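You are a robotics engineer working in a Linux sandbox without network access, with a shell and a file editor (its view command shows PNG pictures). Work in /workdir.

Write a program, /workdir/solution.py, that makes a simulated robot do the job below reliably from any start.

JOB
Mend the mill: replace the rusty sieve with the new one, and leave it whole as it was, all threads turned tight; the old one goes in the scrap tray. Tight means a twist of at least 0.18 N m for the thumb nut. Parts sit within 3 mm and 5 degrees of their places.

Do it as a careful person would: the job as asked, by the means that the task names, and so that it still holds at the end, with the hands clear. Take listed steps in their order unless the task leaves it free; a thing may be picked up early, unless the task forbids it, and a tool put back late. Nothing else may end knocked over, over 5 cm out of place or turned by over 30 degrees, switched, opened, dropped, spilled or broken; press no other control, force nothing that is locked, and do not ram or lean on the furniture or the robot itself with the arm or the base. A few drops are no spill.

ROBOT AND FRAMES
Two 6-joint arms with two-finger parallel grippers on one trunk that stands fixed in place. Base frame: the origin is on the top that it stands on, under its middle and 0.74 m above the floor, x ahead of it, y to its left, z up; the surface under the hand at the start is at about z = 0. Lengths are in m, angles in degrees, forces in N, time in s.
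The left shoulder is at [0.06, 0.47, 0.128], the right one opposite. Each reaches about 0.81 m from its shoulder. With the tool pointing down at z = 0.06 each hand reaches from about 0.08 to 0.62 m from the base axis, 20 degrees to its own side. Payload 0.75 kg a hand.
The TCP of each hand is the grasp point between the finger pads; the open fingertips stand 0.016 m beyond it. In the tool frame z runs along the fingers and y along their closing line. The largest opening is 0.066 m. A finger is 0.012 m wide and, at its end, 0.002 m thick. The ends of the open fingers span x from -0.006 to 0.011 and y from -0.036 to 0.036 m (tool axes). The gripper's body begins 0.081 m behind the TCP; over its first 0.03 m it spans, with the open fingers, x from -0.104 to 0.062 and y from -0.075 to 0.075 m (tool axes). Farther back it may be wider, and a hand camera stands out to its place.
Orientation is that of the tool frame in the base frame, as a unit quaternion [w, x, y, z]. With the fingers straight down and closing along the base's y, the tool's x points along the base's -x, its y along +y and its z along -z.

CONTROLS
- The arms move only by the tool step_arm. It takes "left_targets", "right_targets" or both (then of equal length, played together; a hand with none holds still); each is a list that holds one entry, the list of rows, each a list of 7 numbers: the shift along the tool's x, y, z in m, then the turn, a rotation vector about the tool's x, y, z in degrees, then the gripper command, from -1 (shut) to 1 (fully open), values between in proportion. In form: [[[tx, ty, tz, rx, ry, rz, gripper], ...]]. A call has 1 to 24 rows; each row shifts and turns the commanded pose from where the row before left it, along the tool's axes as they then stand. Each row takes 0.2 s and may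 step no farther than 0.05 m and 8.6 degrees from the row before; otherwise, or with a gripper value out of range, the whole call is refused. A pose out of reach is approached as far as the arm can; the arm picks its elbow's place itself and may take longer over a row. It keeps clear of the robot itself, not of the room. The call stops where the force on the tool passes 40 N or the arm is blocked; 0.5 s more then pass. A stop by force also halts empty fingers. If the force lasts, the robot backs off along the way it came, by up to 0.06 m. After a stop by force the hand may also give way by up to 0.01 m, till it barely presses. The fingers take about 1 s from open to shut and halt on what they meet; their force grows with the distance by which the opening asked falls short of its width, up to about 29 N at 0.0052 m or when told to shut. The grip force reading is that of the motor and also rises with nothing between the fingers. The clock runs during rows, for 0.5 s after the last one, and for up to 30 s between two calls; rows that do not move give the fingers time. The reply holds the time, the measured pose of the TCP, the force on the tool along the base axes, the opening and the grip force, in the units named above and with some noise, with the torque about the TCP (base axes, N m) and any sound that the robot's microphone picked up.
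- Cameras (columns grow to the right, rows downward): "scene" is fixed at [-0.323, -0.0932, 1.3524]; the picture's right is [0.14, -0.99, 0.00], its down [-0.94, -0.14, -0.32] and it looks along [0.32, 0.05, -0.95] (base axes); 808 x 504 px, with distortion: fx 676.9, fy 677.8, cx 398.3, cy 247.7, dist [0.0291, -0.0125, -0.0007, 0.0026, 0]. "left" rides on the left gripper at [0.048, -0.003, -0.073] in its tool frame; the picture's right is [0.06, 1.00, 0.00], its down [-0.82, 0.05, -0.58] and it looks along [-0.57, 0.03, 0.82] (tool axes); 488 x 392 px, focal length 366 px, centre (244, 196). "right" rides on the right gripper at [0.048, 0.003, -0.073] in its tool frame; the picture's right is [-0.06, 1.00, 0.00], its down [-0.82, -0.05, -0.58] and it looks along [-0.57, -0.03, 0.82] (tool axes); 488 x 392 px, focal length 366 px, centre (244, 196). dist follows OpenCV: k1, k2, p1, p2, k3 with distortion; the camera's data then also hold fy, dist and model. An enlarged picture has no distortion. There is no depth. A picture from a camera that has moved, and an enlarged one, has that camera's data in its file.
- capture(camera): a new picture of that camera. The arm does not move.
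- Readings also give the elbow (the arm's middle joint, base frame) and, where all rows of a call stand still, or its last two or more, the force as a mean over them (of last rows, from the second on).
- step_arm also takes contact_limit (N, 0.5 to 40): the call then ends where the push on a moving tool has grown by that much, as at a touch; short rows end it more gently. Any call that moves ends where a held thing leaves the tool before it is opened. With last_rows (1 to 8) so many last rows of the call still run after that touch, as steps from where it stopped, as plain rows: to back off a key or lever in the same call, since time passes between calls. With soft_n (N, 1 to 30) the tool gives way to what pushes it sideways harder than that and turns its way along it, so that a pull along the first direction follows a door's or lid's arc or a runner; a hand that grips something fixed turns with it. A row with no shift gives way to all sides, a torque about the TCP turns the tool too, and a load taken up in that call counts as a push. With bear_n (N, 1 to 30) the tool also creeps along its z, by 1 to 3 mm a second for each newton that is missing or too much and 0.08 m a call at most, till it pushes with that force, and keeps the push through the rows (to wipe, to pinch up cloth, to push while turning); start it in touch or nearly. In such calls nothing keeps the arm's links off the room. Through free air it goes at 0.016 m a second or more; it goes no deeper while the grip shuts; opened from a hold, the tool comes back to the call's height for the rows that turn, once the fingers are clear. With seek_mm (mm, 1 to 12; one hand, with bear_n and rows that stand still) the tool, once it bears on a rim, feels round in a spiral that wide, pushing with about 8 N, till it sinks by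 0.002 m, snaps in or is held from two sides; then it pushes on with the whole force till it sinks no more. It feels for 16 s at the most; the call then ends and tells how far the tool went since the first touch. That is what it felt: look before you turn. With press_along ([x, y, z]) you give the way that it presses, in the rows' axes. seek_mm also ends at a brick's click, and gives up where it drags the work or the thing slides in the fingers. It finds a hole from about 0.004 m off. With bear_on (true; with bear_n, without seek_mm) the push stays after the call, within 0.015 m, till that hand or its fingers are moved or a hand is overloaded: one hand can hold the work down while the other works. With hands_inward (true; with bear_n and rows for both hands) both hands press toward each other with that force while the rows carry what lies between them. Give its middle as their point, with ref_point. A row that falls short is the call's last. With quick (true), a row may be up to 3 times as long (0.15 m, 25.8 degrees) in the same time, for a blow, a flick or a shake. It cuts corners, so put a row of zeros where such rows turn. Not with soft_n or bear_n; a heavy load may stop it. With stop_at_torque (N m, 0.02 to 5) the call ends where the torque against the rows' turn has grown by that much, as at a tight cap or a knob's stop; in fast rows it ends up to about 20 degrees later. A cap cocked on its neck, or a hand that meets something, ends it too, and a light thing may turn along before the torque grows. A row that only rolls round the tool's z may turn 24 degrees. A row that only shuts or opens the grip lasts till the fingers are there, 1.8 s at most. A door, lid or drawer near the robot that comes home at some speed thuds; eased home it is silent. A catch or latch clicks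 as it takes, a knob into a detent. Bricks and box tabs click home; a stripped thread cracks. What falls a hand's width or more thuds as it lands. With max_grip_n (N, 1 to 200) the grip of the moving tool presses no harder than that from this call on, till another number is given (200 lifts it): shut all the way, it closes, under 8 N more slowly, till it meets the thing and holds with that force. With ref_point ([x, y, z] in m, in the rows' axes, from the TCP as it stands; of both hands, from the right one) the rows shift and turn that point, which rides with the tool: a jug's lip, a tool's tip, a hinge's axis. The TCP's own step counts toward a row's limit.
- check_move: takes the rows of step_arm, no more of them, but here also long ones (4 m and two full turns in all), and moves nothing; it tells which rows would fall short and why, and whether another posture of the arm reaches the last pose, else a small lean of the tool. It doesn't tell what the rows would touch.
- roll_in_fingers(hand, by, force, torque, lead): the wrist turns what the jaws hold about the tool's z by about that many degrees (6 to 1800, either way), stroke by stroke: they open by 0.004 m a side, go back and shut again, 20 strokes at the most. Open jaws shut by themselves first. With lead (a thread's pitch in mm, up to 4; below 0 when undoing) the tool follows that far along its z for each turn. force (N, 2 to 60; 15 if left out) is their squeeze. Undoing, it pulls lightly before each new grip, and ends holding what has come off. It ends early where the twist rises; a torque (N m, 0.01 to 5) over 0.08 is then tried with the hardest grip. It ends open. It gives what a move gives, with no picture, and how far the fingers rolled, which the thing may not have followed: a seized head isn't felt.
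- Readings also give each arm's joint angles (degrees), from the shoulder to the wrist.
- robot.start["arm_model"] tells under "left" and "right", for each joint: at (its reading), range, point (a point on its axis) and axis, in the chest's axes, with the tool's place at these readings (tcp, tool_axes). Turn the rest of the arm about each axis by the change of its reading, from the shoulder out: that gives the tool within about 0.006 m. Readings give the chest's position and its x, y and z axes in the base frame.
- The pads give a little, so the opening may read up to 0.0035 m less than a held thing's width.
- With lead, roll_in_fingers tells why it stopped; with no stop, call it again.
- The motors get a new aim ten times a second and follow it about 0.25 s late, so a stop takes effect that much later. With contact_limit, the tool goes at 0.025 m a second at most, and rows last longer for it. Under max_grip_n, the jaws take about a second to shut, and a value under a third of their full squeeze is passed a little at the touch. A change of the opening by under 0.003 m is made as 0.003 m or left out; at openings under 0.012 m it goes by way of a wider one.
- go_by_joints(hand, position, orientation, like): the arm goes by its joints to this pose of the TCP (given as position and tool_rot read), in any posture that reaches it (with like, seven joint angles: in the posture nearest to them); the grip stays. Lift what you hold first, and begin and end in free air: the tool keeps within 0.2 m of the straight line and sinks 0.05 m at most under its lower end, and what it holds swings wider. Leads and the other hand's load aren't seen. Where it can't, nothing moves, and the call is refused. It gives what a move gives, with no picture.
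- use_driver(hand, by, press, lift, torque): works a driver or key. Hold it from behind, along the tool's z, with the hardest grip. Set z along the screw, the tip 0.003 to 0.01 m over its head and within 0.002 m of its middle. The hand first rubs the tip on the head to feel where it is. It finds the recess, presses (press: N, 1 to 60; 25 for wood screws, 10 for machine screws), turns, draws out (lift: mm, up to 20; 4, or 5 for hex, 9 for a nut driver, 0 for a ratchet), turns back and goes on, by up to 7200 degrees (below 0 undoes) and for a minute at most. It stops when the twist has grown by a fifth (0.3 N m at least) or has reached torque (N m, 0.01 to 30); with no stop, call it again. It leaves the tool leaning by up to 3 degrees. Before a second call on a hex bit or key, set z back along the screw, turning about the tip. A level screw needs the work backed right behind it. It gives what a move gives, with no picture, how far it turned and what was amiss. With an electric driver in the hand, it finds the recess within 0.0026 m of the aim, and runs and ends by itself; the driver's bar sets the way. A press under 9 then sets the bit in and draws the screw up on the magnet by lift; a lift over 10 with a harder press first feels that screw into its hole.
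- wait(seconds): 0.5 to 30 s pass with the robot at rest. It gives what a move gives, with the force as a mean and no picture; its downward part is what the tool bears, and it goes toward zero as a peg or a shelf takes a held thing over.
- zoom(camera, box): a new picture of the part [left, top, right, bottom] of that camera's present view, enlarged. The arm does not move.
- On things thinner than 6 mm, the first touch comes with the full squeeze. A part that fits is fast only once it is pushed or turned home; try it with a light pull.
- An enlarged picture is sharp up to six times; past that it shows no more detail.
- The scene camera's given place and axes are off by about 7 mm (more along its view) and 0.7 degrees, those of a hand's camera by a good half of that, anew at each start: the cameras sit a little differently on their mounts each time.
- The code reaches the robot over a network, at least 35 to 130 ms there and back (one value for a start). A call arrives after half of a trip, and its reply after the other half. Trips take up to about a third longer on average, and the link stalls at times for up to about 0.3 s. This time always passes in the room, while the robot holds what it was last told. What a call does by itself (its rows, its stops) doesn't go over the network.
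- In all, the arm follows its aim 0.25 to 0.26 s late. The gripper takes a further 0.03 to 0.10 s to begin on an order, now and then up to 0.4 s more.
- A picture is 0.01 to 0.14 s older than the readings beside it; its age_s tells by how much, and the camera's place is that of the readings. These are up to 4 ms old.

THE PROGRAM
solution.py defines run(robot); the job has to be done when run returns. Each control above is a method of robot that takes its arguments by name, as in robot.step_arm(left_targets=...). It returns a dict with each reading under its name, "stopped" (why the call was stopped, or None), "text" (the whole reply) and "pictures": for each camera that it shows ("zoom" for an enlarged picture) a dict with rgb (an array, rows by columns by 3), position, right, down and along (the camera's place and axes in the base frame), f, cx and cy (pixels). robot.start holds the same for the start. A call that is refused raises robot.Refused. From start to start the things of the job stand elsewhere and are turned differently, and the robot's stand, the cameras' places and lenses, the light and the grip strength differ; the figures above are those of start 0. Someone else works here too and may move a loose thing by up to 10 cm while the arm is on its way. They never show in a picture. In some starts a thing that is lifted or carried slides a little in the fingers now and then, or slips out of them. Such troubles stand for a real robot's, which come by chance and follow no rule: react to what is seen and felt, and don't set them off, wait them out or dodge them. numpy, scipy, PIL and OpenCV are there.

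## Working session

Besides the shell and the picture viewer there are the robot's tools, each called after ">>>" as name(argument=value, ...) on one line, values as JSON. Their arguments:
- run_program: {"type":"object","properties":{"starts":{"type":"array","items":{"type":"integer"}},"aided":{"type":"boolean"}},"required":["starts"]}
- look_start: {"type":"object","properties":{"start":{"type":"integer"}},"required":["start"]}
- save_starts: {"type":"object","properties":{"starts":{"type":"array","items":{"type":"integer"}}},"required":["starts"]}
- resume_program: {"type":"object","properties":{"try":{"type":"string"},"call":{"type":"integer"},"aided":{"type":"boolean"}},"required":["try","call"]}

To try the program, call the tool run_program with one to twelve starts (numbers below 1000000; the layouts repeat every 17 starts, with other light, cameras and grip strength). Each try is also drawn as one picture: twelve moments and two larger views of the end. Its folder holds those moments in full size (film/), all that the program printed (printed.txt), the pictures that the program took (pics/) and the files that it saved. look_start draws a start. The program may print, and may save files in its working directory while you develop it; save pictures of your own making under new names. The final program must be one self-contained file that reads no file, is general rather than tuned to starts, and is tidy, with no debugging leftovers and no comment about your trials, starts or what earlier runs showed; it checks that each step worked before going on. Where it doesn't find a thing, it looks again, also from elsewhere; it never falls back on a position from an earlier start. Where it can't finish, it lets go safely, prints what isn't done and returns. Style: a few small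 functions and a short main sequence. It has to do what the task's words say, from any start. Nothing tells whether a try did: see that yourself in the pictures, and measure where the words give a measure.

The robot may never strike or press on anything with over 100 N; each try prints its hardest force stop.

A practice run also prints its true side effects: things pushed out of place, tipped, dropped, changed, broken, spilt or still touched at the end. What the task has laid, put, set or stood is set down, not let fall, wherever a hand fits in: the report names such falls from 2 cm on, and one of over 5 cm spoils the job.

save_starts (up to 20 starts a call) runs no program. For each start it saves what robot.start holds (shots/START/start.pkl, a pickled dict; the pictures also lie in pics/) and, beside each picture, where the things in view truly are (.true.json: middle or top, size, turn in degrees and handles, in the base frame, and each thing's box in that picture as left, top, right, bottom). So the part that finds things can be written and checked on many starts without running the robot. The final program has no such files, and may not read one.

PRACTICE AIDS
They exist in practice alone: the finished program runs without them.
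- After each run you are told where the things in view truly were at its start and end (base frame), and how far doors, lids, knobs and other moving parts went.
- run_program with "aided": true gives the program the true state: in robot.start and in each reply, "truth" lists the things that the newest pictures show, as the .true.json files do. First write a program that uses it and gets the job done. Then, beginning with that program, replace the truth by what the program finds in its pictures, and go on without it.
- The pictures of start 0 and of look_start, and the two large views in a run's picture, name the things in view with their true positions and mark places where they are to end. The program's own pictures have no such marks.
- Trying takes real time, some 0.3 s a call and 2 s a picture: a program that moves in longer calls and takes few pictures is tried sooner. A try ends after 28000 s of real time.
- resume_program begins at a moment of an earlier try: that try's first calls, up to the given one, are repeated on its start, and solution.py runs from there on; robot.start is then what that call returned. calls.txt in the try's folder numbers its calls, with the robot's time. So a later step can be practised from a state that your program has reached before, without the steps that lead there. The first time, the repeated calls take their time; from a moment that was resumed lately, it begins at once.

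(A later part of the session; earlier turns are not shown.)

```bash
cd /workdir && sed -n 1,330p src/e_steps.py
```

```text
# ---------------------------------------------------------------- finding things

ASTRAY, ON_TABLE, ON_POST, FITTED = range(4)
BY_THE_MILL = 0.16  # within this distance of the post, the bowl is in the hand's way


class Bench:
    """The two arms and what is known of the things on the table."""

    def __init__(self, robot):
        self.robot = robot
        self.arms = [Arm(robot, name) for name in ("left", "right")]
        self.fitter, self.carrier = self.arms  # the arm at the mill and that at the tray
        self.places = {}
        self.states = {part: ON_TABLE if part is NEW_SIEVE else ON_POST for part in BODIES}
        self.threaded = True  # whether the nut may hold on to the post
        self.scene_error = np.zeros(3)
        self.ground = self.room = None  # points of the table and the free space round each, low and high
        self.handle = self.knob_home = None  # bearings of the mill's handle and the crank's knob

    def nearest(self, place):
        return min(self.fitter, self.carrier, key=lambda arm: span(place - arm.shoulder))

    def arm_for(self, part, place):
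        if part not in SIEVES:
            return self.fitter
        return self.carrier if span(place - self.carrier.shoulder) < 0.5 else self.nearest(place)

    def is_mounted(self, thing):
        return self.states.get(thing) in (ON_POST, FITTED)

    def can_search(self, arm, thing, place):
        """Whether the arm reaches a place to which the thing may have come: near by, or on bare table."""
        is_near = any(span(place - self.places.get(known, place)) < 0.12 for known in (thing, MILL, TRAY))
        was_bare = not self.room or self.room[0].flat[span(self.ground - place).argmin()] > 0.012
        return (is_near or was_bare) and span(place - arm.shoulder) < REACH and off_robot(place, 0.02)

    def scene(self, corners):
        """The scene camera's picture of this part of the table."""
        wide = View(self.robot.start["pictures"]["scene"])
        points = np.array([[x, y, z] for x in corners[:, 0] for y in corners[:, 1] for z in (0, 0.1)])
        pixels = np.clip(wide.project(points), 0, wide.clear.shape[::-1]).astype(int)
        box = pixels.min(axis=0).tolist() + pixels.max(axis=0).tolist()
        view = View(self.robot.zoom(camera="scene", box=box)["pictures"]["zoom"])
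        view.eye = view.eye - self.scene_error
        return view

    def outlooks(self, place=None):
        """Pictures of the table: the scene camera's, near a place first, then those of the hands."""
        tiles = [square(np.array([0.2, y]), 0.3) for y in (0, -0.35, 0.35)]
        for corners in tiles if place is None else [square(place, 0.22)] + tiles:
            self.clear()
            yield self.scene(corners)
        for arm in dict.fromkeys([self.carrier, self.fitter]):
            for heading in arm.compass():
                self.clear(but=arm)
                yield arm.look_toward(heading)

    def clear(self, but=None):
        for arm in self.arms:
            if arm is not but:
                arm.rest()


def sightings(bench, thing):
    """Where a thing may be: where it was last, then wherever a picture shows its like."""
    last = bench.places.get(thing)
    if last is not None:
        yield last * FLAT
    for view in bench.outlooks(last):
        fit = find_in(view, thing, 0.0)
        if fit:
            yield (fit.place + thing.face * fit.axes[:, 2]) * FLAT
    raise Failed(f"the {thing.name} was not found")


def look_at(arm, thing, place, far=False):
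    """Look for a thing near a place, from high up or from near by."""
    height = 0.28 if far else 0.14 + 1.4 * thing.radius
    back = 0.108 if far else thing.radius + 0.25 * height - 0.048
    heading = arm.heading_for(place, back)
    arm.travel(place * FLAT - back * toward(heading) + (thing.face + height - 0.073) * UP, heading, 0)
    arm.jaws(0.066)
    return find_in(arm.look(), thing, arm.table, square(place, 0.13 + thing.radius))


def locate(bench, arm, thing):
    """Find a thing from high up and then measure it from near by."""
    for guess in sightings(bench, thing):
        if not bench.can_search(arm, thing, guess):
            continue
        bench.clear(but=arm)
        fit = look_at(arm, thing, guess, far=True)
        if fit and (thing.radius < 0.08 or span(fit.place - guess) > 0.03):
            guess = fit.place
            fit = look_at(arm, thing, guess)
        if fit and span(fit.place - guess) < 0.03:
            bench.places[thing] = fit.place + thing.face * (fit.axes[:, 2] - UP)
            return bench.places[thing]


def survey(bench, arm):
    """Fit the offsets of the arm's joints so that all views show the mill level and in one place."""
    arm.offsets, arm.surveyed = np.zeros(6), False
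    place = locate(bench, arm, MILL) * FLAT
    ahead = bearing(place - arm.shoulder)
    terms = [np.diag(1 / np.r_[np.radians([1, 1, 1.5, 2.5, 2.5, 2.5]), np.inf, np.inf, 0.002])]
    values = [np.zeros(9)]
    for swing, lean, back, level in ((0, 0, 0.1, 0.22), (0, 15, 0.13, 0.19), (45, 0, 0.08, 0.2),
                                     (85, 0, 0.05, 0.19), (0, 0, 0.06, 0.19), (0, 0, 0.03, 0.17)):
        heading = ahead + swing * arm.side
        hand = place - back * toward(heading) + level * UP
        hand -= max(span(hand - arm.shoulder) - 0.52, 0) * toward(ahead)
        arm.travel(hand, heading, lean)
        view = arm.look()
        fit = max(filter(None, [fit_thing(view, MILL, place, rise=0.005, lean=3),
                                find_in(view, MILL, place[2], square(place, 0.2))]),
                  key=lambda fit: fit.quality)
        if fit.quality < 0.62:
            continue
        top, slopes = fit.place + 0.07 * fit.axes[:, 2], arm.jacobian()
        shifts = slopes[:3] + np.cross(slopes[3:].T, top - arm.place).T
        terms += [np.c_[shifts, -np.eye(3)] / 0.0006, np.c_[slopes[3:5], np.zeros((2, 3))] / 0.003,
                  np.c_[slopes[:3], np.zeros((3, 3))] / 0.02]
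        values += [(shifts @ arm.offsets - top + 0.07 * UP) / 0.0006,
                   (slopes[3:5] @ arm.offsets + np.cross(fit.axes[:, 2], UP)[:2]) / 0.003, np.zeros(3)]
        answer = np.linalg.lstsq(np.vstack(terms), np.concatenate(values), rcond=None)[0]
        arm.offsets, place = answer[:6], answer[6:]
    if len(terms) < 12 or np.std(np.vstack(terms) @ answer - np.concatenate(values)) > 1.8:
        raise Failed(f"the {arm.name} camera's views of the mill disagree")
    arm.surveyed, arm.table, bench.places[MILL] = True, place[2], place


def mill_stands(bench, arm):
    """Whether the mill under the hand stands as it did; if enough shows, it is measured anew."""
    fit = fit_thing(arm.look_past(), MILL, bench.places[MILL] * FLAT + arm.table * UP, rise=0.002, lean=0.3)
    if fit.seen > 0.1 and (fit.quality < 0.35 or fit.place[2] > arm.table + 0.006):
        return False
    if fit.seen > 0.2:
        bench.places[MILL] = fit.place + MILL.face * (fit.axes[:, 2] - UP)
    return True


def stands_at(arm, part, foot, play=0.0045):
    """Whether the hand's camera sees the part standing at this place."""
    view = arm.look()
    fit = fit_thing(view, part, foot, rise=0.003)
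    return (fit.quality > part.quality and (abs(fit.place - foot) < play * (1 + FLAT)).all()
            and view.share(part.colour, fit.place + part.face * UP, 0.7 * part.radius) > 0.4)


def handle_bearing(bench):
    """Which way the mill's handle points in the scene camera's picture, or None."""
    bench.clear()
    corners = square(bench.places[MILL], 0.26)
    view = bench.scene(corners)
    mill = find_in(view, MILL, 0.0, corners)
    return mill and red_bearing(view, mill.place + MILL.face * mill.axes[:, 2], 0.19, 0.001)


def knob_bearing(arm, foot):
    """Which way the knob of the crank at this place points."""
    heading = arm.heading_for(foot, 0.1)
    for back in (0.11, 0.06, 0.16):
        arm.travel(foot - back * toward(heading) + 0.24 * UP, heading, 0)
        arm.jaws(0.066)
        knob = red_bearing(arm.look(), foot + 0.08 * UP, 0.07, 0.00036)
        if knob is not None:
            return knob
    raise Failed("the crank's knob is not in view")


def map_room(bench):
    """See where the table is bare, with nothing over it."""
    cell, free = 0.005, [False, False]
    for view in bench.outlooks():
        for k, (level, colour) in enumerate([(0.0, is_table), (0.1, is_ground)]):
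            points, tones, clear = view.plan(WORKSPACE, level, cell)
            free[k] = free[k] | np.pad((clear & colour(*cv2.split(tones)))[2:-2, 2:-2], 2)
    bench.ground = points * FLAT
    bench.room = [cell * cv2.distanceTransform(cv2.medianBlur(np.uint8(f), 3), cv2.DIST_L2, 5) for f in free]


def free_spot(bench, arm, part, distance=0.0):
    """A bare place for a part: in easy reach, apart from other things, about that far from the mill."""
    def size(thing):
        return 0.082 if thing is CRANK else thing.radius

    ground, (low, high), mill = bench.ground, bench.room, bench.places[MILL]
    for other, place in bench.places.items():
        if other is not part and not bench.is_mounted(other):
            low = np.minimum(low, span(ground - place) - size(other))
    spare = np.minimum(low - max(size(part), 0.05), (high - 0.09) * 0.6)
    spare[(abs(span(ground - arm.shoulder) - 0.35) > 0.1) | (ground[..., 0] < 0.1)] = -1
    merit = np.minimum(spare, 0.022) - 0.04 * abs(span(ground - mill) - distance)
    best = np.unravel_index(merit.argmax(), merit.shape)
    if spare[best] < 0 and span(bench.places.get(part, mill) - mill) > BY_THE_MILL:
        return bench.places[part] * FLAT + arm.table * UP
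    if spare[best] < -0.02:
        raise Failed(f"there is no room for the {part.name}")
    return ground[best] + arm.table * UP


# ---------------------------------------------------------------- handling parts

def rest_level(part):
    """How high the part's foot is when it lies loose on the post."""
    return POST_TOP - 0.0015 if part is NUT else part.seat


def grip_place(part, foot, heading):
    """Where the tool has to be to hold a part in the middle of the pads; the nut, on its axis."""
    return foot + (part.top - part.depth + FINGERTIP) * UP + (part is not NUT) * 0.0025 * toward(heading)


def grip(arm, part):
    arm.jaws(0)
    if abs(arm.width + 0.0015 - part.width) > 0.003:
        raise Failed(f"the fingers missed the {part.name}")


def let_go(arm):
    arm.held = None
    arm.relax()
    arm.jaws(arm.width + 0.019)
    arm.rise(0.025)


def take_hold(bench, arm, part, foot, heading):
    """Look at a standing part once more from just above it, and grip it."""
    arm.jaws(part.width + 0.018)
    arm.travel(grip_place(part, foot, heading) + 0.03 * UP, heading)
    fit = fit_thing(arm.look(), part, foot)
    if fit.quality < part.quality:
        raise Failed(f"the {part.name} is not where it was")
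    bench.places[part] = fit.place
    arm.settle(grip_place(part, fit.place, heading), attitude(heading, arm.lean))
    grip(arm, part)


def pick(bench, arm, part):
    """Find a part, on the post or on the table, grip it and lift it clear."""
    mounted, bench.states[part] = bench.is_mounted(part), ASTRAY
    if mounted and part is NUT and bench.threaded:
        unscrew(bench, arm)
    foot = locate(bench, arm, MILL) + rest_level(part) * UP if mounted else locate(bench, arm, part)
    heading, yaw = arm.heading_for(foot), 0
    if part is CRANK:
        yaw = knob_bearing(arm, foot)
        heading = yaw + np.clip(bench.knob_home, *arm.headings(bench.places[MILL])) - bench.knob_home
        heading = np.clip(wrap(heading if abs(wrap(heading)) < 100 else heading + 180), *arm.headings(foot))
    take_hold(bench, arm, part, foot, heading)
    low, axes = arm.place, arm.axes
    arm.held, arm.held_width = part, arm.width
    arm.held_place, arm.held_axes = axes.T @ (bench.places[part] - low) * [1, 0, 1], axes.T @ turn(yaw * UP)
    arm.rise(0.012 + mounted * (POST_TOP - rest_level(part)))
    bench.threaded = mounted and not mill_stands(bench, arm)
    if bench.threaded:
        arm.sink(low, axes)
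        let_go(arm)
        raise Failed(f"the mill comes up with the {part.name}")


def check_hold(arm):
    """Measure how the part sits in the fingers."""
    part = arm.held
    fit = fit_thing(arm.look(), part, arm.place + arm.axes @ arm.held_place, arm.axes @ arm.held_axes,
                    rise=0.003, lean=2)
    if fit.quality < part.quality or tilt(fit.axes.T @ arm.axes @ arm.held_axes) > 5:
        raise Failed(f"the {part.name} has shifted in the fingers")
    face = fit.place + part.face * fit.axes[:, 2]
    arm.held_place = arm.axes.T @ (face - arm.place) - part.face * arm.held_axes[:, 2]


def set_down(bench, arm, foot, lean):
    """Stand the held part on a level place. A hand that leans far does so toward the table's end."""
    part = arm.held
    heading = arm.heading_for(foot) if abs(lean) < 20 else -90 * arm.side * np.sign(lean)
    axes = attitude(heading, lean)
    goal = foot - axes @ arm.held_place
    arm.travel(goal + 0.06 * UP, heading, lean)
    bench.places[part] = foot
    arm.sink(goal, axes, beyond=0.005)
    let_go(arm)


def slip_on(bench, arm, heading):
    """Lower the held part over the post till it sits."""
    part, axes = arm.held, attitude(heading, arm.lean)
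    arm.travel(bench.places[MILL] - axes @ arm.held_place + (POST_TOP + 0.03) * UP, heading)
    check_hold(arm)
    if not mill_stands(bench, arm):
        raise Failed("the mill is not where it was")
    entry = POST_TOP - part.hollow
    for count in range(12):
        goal = bench.places[MILL] - axes @ arm.held_place + 0.001 * np.sqrt(count) * toward(137.5 * count)
        arm.settle(goal + (entry + 0.004) * UP, axes)
        arm.sink(goal + (entry - 0.004) * UP, axes)
        if arm.push < 15:
            arm.sink(goal + rest_level(part) * UP, axes, beyond=0.004)
        if abs(arm.place[2] - goal[2] - rest_level(part)) < 0.004:
            return
        arm.rise(goal[2] + entry + 0.01 - arm.place[2])
        check_hold(arm)
    raise Failed(f"the {part.name} does not go down the post")


def aim_crank(bench, arm, foot, heading):
    """Turn the crank on the post till its knob points as it did at first."""
    for _ in range(3):
        error = wrap(knob_bearing(arm, foot) - bench.knob_home)
        if abs(error) < 2.5:
            return
        take_hold(bench, arm, CRANK, foot, heading)
        arm.roll(error)
        let_go(arm)


# ---------------------------------------------------------------- the nut

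TIGHT = 0.38  # N m as read, which includes the wrist's friction


def meet_nut(bench, arm, heading, level):
    """Bring the open fingers round the nut, which is about that high; tell how high it is."""
    if abs(arm.heading - heading) > 10 or span(arm.place - bench.places[MILL]) > 0.01:
        mill = locate(bench, arm, MILL)
        arm.jaws(NUT.width + 0.014)
        arm.travel(grip_place(NUT, mill + level * UP, heading) + 0.03 * UP, heading)
    nut = fit_thing(arm.look(), NUT, bench.places[MILL] + level * UP, rise=0.003)
```

```bash
cd /workdir && sed -n 330,800p src/e_steps.py
```

```text
    nut = fit_thing(arm.look(), NUT, bench.places[MILL] + level * UP, rise=0.003)
    if nut.quality < NUT.quality:
        raise Failed("the thumb nut is not on the post")
    top = nut.place + NUT.top * nut.axes[:, 2]
    bench.places[MILL] = top * FLAT + bench.places[MILL] * UP
    goal = grip_place(NUT, top - NUT.top * UP, heading)
    if span(goal - arm.place) > 0.0013 or abs(goal[2] - arm.place[2]) > 0.003:
        arm.settle(goal, attitude(heading))
    return top[2] - NUT.top - bench.places[MILL][2]


def stroke(arm, work):
    """Grip the nut, do the work on it, open and roll back."""
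    start = arm.heading
    grip(arm, NUT)
    outcome = work()
    arm.relax()
    arm.jaws(NUT.width + 0.014)
    arm.roll(arm.heading - start)
    return outcome


def unscrew(bench, arm):
    """Turn the nut left till it is at the post's end and rises no more."""
    def work():
        arm.bear(0.009)
        arm.roll(arm.heading - last, stop_at_torque=0.15 if is_high else 2)

    levels = [NUT.seat + 0.003]
    first, last = arm.headings(bench.places[MILL])
    for _ in range(26):
        levels.append(meet_nut(bench, arm, first, levels[-1]))
        is_high = levels[-1] > POST_TOP - 0.004
        if is_high and len(levels) > 4 and levels[-1] - levels[-4] < 0.0009:
            bench.threaded = False
            arm.rise(0.025)
            return
        stroke(arm, work)
    raise Failed("the thumb nut does not come off")


def turn_home(arm, last):
    """Turn the nut right, bearing on it so that the mill stays put; tell whether it got tight."""
    arm.bear(0.011)
    arm.roll(arm.heading - last, step=12, stop_at_torque=0.15)
    for _ in range(int((arm.heading - last) / 4)):
        arm.bear(0.013)
        arm.roll(4)
        if arm.twist > TIGHT:
            return True
    return False


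def tighten(bench, arm):
    """Screw down the nut that the hand has set on the post."""
    arm.held, bench.threaded, levels = None, True, [rest_level(NUT)]
    last, first = arm.headings(bench.places[MILL])
    while not stroke(arm, lambda: turn_home(arm, last)):
        levels.append(meet_nut(bench, arm, first, levels[-1]))
        if len(levels) > 5 and levels[-1] > levels[-6] - 0.001:
            raise Failed("the thumb nut does not take the thread")
    arm.rise(0.025)


# ---------------------------------------------------------------- mishaps

def landing_places(bench, part):
    """Where a part may have fallen: where it was last, in the mill, or where its colour shows."""
    last = bench.places.get(part, bench.places[MILL])
    yield from (last, bench.places[MILL])
    for view in bench.outlooks(last):
        yield from (fit.place for fit in [find_in(view, part, 0.0)] if fit)
        for patch in silhouettes(view, BODIES[part], 0.04, WORKSPACE):
            middle = patch.mean(axis=0)
            if view.share(is_ground, middle, span(patch - middle).max() + 0.008) > 0.3:
                yield middle


def measure_fallen(arm, body, place, distance, least):
    """The middle and the axis of a body that lies near this place, from four sides; or None."""
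    choices = []
    for heading in np.linspace(*arm.headings(place), 4):
        axes = attitude(heading)
        hand = place - axes @ (arm.camera + distance * unit(arm.camera_axes[:, 2] + 0.4 * UP))
        arm.travel(hand * FLAT + max(hand[2], CLEAR_LEVEL + 0.02) * UP, heading, 0)
        view = arm.look()
        found = silhouettes(view, body, place[2], square(place, 0.16))
        found.sort(key=lambda patch: span(patch.mean(axis=0) - place))
        choices.append([touching_planes(view, patch) for patch in found[:2]] + [np.zeros((0, 5))])
    fits = [fit_body(planes, body) for planes in map(np.vstack, product(*choices)) if len(planes) > 24]
    touches, middle, axis = max(fits, key=lambda fit: fit[0], default=(0, place, UP))
    gap = middle[2] - arm.table + min(level * axis[2] - radius * span(axis) for radius, level in body.profile)
    if touches < least or not -0.015 < gap < 0.09 + body.level or not off_robot(middle, 0.02):
        return None
    return middle - (gap < 0.008) * gap * UP, axis


def approach(bench, arm, part, middle, axis):
    """The heading and the lean with which to grip a fallen part, and the part's own lean then."""
    aside = (middle - bench.places[MILL]) * FLAT
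    outward = arm.lean_for(middle, CLEAR_LEVEL + BODIES[part].level)
    way = aside if span(axis) < 0.2 or (part in (NUT, COLLAR) and span(aside) < 0.135) else axis
    heading = np.clip(wrap(2 * bearing(way)) / 2, *arm.headings(middle)) if outward < 5 else arm.heading_for(middle)
    slant = np.degrees(np.arctan2(-axis @ toward(heading), axis[2]))
    most = (20 if span(aside) < BY_THE_MILL else 36) * (span(middle - arm.shoulder) > 0.24)
    if outward >= 5:
        return heading, outward, slant
    if span(aside) < 0.135 and middle[2] < arm.table + 0.025:
        return heading, -19 * unit(aside) @ toward(heading), slant  # in under the bowl's rim
    return heading, np.clip(slant, -most, most), slant


def stand_up(bench, arm, part, middle, axis):
    """Grip a fallen part across its axis, swing it upright and stand it on the table."""
    body, spot = BODIES[part], free_spot(bench, arm, part, 0.35)
    heading, lean, slant = approach(bench, arm, part, middle, axis)
    last_lean = np.clip(lean - slant, -body.swing, body.swing)
    pinch, axes = np.array([0.0025, 0, FINGERTIP - body.depth]), attitude(heading, lean)
    arm.jaws(part.width + 0.018)
    arm.travel(middle - axes @ pinch + 0.06 * UP, heading, lean)
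    arm.sink(middle - axes @ pinch, axes)
    arm.relax()
    arm.jaws(0)
    if arm.width < 0.008:
        raise Failed(f"the fingers missed the {part.name}")
    arm.held, arm.held_width = part, arm.width
    arm.held_place = pinch - body.level * attitude(0, last_lean)[2]
    arm.rise(0.03)
    for place in (middle, spot):
        arm.move(place * FLAT + (CLEAR_LEVEL + body.level) * UP, axes)
    set_down(bench, arm, spot, last_lean)


def find_pose(bench, arm, part, place):
    """The middle and the axis of a part that stands or lies near this place; or None."""
    body, mill = BODIES[part], bench.places[MILL]
    fit = span(place - mill) > 0.05 and look_at(arm, part, place, far=True)
    if fit and bench.can_search(arm, part, fit.place):
        fit = look_at(arm, part, fit.place, far=span(fit.place - mill) < BY_THE_MILL) or fit
        foot = fit.place * FLAT + arm.table * UP
        if part is NUT and stands_at(arm, BOSS, foot, play=0.0065):
            return foot + (part.top - body.level) * UP, -UP
        if stands_at(arm, part, foot, play=0.0065):
            return foot + body.level * UP, UP
    pose = measure_fallen(arm, body, place * FLAT + 0.05 * UP, 0.33, 30)
    return pose and measure_fallen(arm, body, pose[0], 0.22, 27 if span(pose[0] - mill) < BY_THE_MILL else 48)


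def retrieve(bench, part):
    """Look for a part that has gone astray. Note where it stands, or go a step toward standing it up."""
    mill, visited = locate(bench, bench.fitter, MILL), []
    if stands_at(bench.fitter, part, mill + rest_level(part) * UP, play=0.013):
        bench.states[part] = ON_POST
        return
    for place in landing_places(bench, part):
        arm = bench.arm_for(part, place)
        if not bench.can_search(arm, part, place) or any(span(place - other) < 0.04 for other in visited):
            continue
        visited.append(place)
        bench.clear(but=arm)
        pose = find_pose(bench, arm, part, place)
        if pose:
            middle, axis = pose
            is_by_mill = span(middle - mill) < BY_THE_MILL
            if axis[2] == 1 and (part is CRANK or not is_by_mill):
                bench.places[part], bench.states[part] = middle * FLAT, ON_TABLE
            elif is_by_mill and bench.is_mounted(CRANK):
                take_apart(bench)
            else:
                stand_up(bench, arm, part, middle, axis)
            return
    if not bench.is_mounted(CRANK):
        raise Failed(f"the {part.name} was not found")
    take_apart(bench)  # the part may lie under the paddles


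def back_off(bench):
    """Set down whatever a hand holds, and take the hands away."""
    for arm in bench.arms:
        if arm.held:
            arm.rise(0.05)
            set_down(bench, arm, free_spot(bench, arm, arm.held), arm.lean)
        elif arm.place[2] < CLEAR_LEVEL - 0.025:
            let_go(arm)
    bench.clear()


def recover(bench):
    """After a mishap, see to it that each part is on the post or stands on the table."""
    back_off(bench)
    for _ in range(6):
        strays = [part for part, state in bench.states.items() if state == ASTRAY]
        if not strays:
            return
        retrieve(bench, strays[0])
    raise Failed(f"the {strays[0].name} cannot be stood up")


# ---------------------------------------------------------------- the job

def get_ready(bench):
    """Find the things, and learn how the arms and their cameras truly stand."""
    bench.clear()
    for arm in bench.arms:
        if not (arm.find_camera() or any(arm.look_toward(way) and arm.find_camera() for way in arm.compass())):
            raise Failed(f"the {arm.name} camera does not see the fingers")
    for thing in (NEW_SIEVE, TRAY, MILL):
        bench.places[thing] = next(sightings(bench, thing))
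    rough, bench.handle = bench.places[MILL], handle_bearing(bench)
    fitter, carrier = bench.fitter, bench.carrier = bench.nearest(rough), bench.nearest(bench.places[NEW_SIEVE])
    if carrier is not fitter:
        survey(bench, carrier)
        carrier.lean = min(carrier.lean_for(bench.places[MILL], CLEAR_LEVEL), 17.0)
    survey(bench, fitter)
    bench.scene_error += rough - bench.places[MILL] * FLAT
    bench.knob_home = knob_bearing(fitter, bench.places[MILL] + CRANK.seat * UP)
    map_room(bench)


def take_apart(bench):
    arm = bench.fitter
    for part in filter(bench.is_mounted, (NUT, COLLAR, CRANK)):
        spot = free_spot(bench, arm, part)
        pick(bench, arm, part)
        set_down(bench, arm, spot, arm.lean)
        if not (stands_at(arm, part, spot) or look_at(arm, part, spot)):
            raise Failed(f"the {part.name} does not stand where it was set down")
        bench.states[part] = ON_TABLE


def scrap_sieve(bench):
    arm = bench.carrier
    if not bench.is_mounted(OLD_SIEVE) and bench.arm_for(OLD_SIEVE, bench.places[OLD_SIEVE]) is not arm:
        put_on(bench, OLD_SIEVE)  # the hands pass it on by way of the post
    tray = locate(bench, arm, TRAY)
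    pick(bench, arm, OLD_SIEVE)
    set_down(bench, arm, tray + 0.004 * UP, arm.lean)
    if span(locate(bench, arm, OLD_SIEVE) - locate(bench, arm, TRAY)) > 0.02:
        raise Failed("the rusty sieve is not in the tray")
    bench.states[OLD_SIEVE] = ON_TABLE


def put_on(bench, part):
    """Fetch a part and seat it on the post; the nut is turned tight."""
    arm = bench.arm_for(part, bench.places[part])
    handle = handle_bearing(bench) if part is CRANK else None
    if None not in (handle, bench.handle):
        bench.knob_home, bench.handle = wrap(bench.knob_home + handle - bench.handle), handle
    mill = locate(bench, arm, MILL)
    heading = arm.headings(mill)[1] if part is NUT else arm.heading_for(mill)
    if part in SIEVES:
        arm.travel(grip_place(part, mill + (POST_TOP + 0.02) * UP, heading), heading)
        mill_stands(bench, arm)  # measured now, as the sieve will hide it
    pick(bench, arm, part)
    if part is CRANK:
        knob = bearing(attitude(0) @ arm.held_axes[:, 0])
        heading = np.clip(wrap(bench.knob_home - knob), *arm.headings(mill) + [-5, 5])
    slip_on(bench, arm, heading)
    if part is NUT:
        tighten(bench, arm)
    else:
        let_go(arm)
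    seat = bench.places[MILL] * FLAT + (arm.table + part.seat) * UP
    if not stands_at(arm, part, seat):
        raise Failed(f"the {part.name} does not sit in its place")
    if part is CRANK:
        aim_crank(bench, arm, seat, heading)
    bench.states[part] = FITTED


def put_together(bench):
    for part in (NEW_SIEVE, CRANK, COLLAR, NUT):
        if bench.states[part] != FITTED:
            put_on(bench, part)


def attempt(bench, *steps):
    """Do the steps, and tell whether they worked."""
    try:
        for step in steps:
            step(bench)
    except (Failed, bench.robot.Refused) as mishap:
        print(f"Mishap: {mishap}.")
        return False
    return True


STEPS = [
    ("find the things", get_ready),
    ("take off the thumb nut, the collar and the crank", take_apart),
    ("put the rusty sieve in the scrap tray", scrap_sieve),
    ("put the mill together with the new sieve and tighten the nut", put_together),
    ("take the hands away", Bench.clear),
]


def run(robot):
    bench = Bench(robot)
    for done, (_, step) in enumerate(STEPS):
        if not (attempt(bench, step) or any(attempt(bench, recover, step) for _ in range(8))):
            attempt(bench, back_off)
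            print("Not done: " + "; ".join(name for name, _ in STEPS[done:]) + ".")
            return
    print("The mill is mended.")
```

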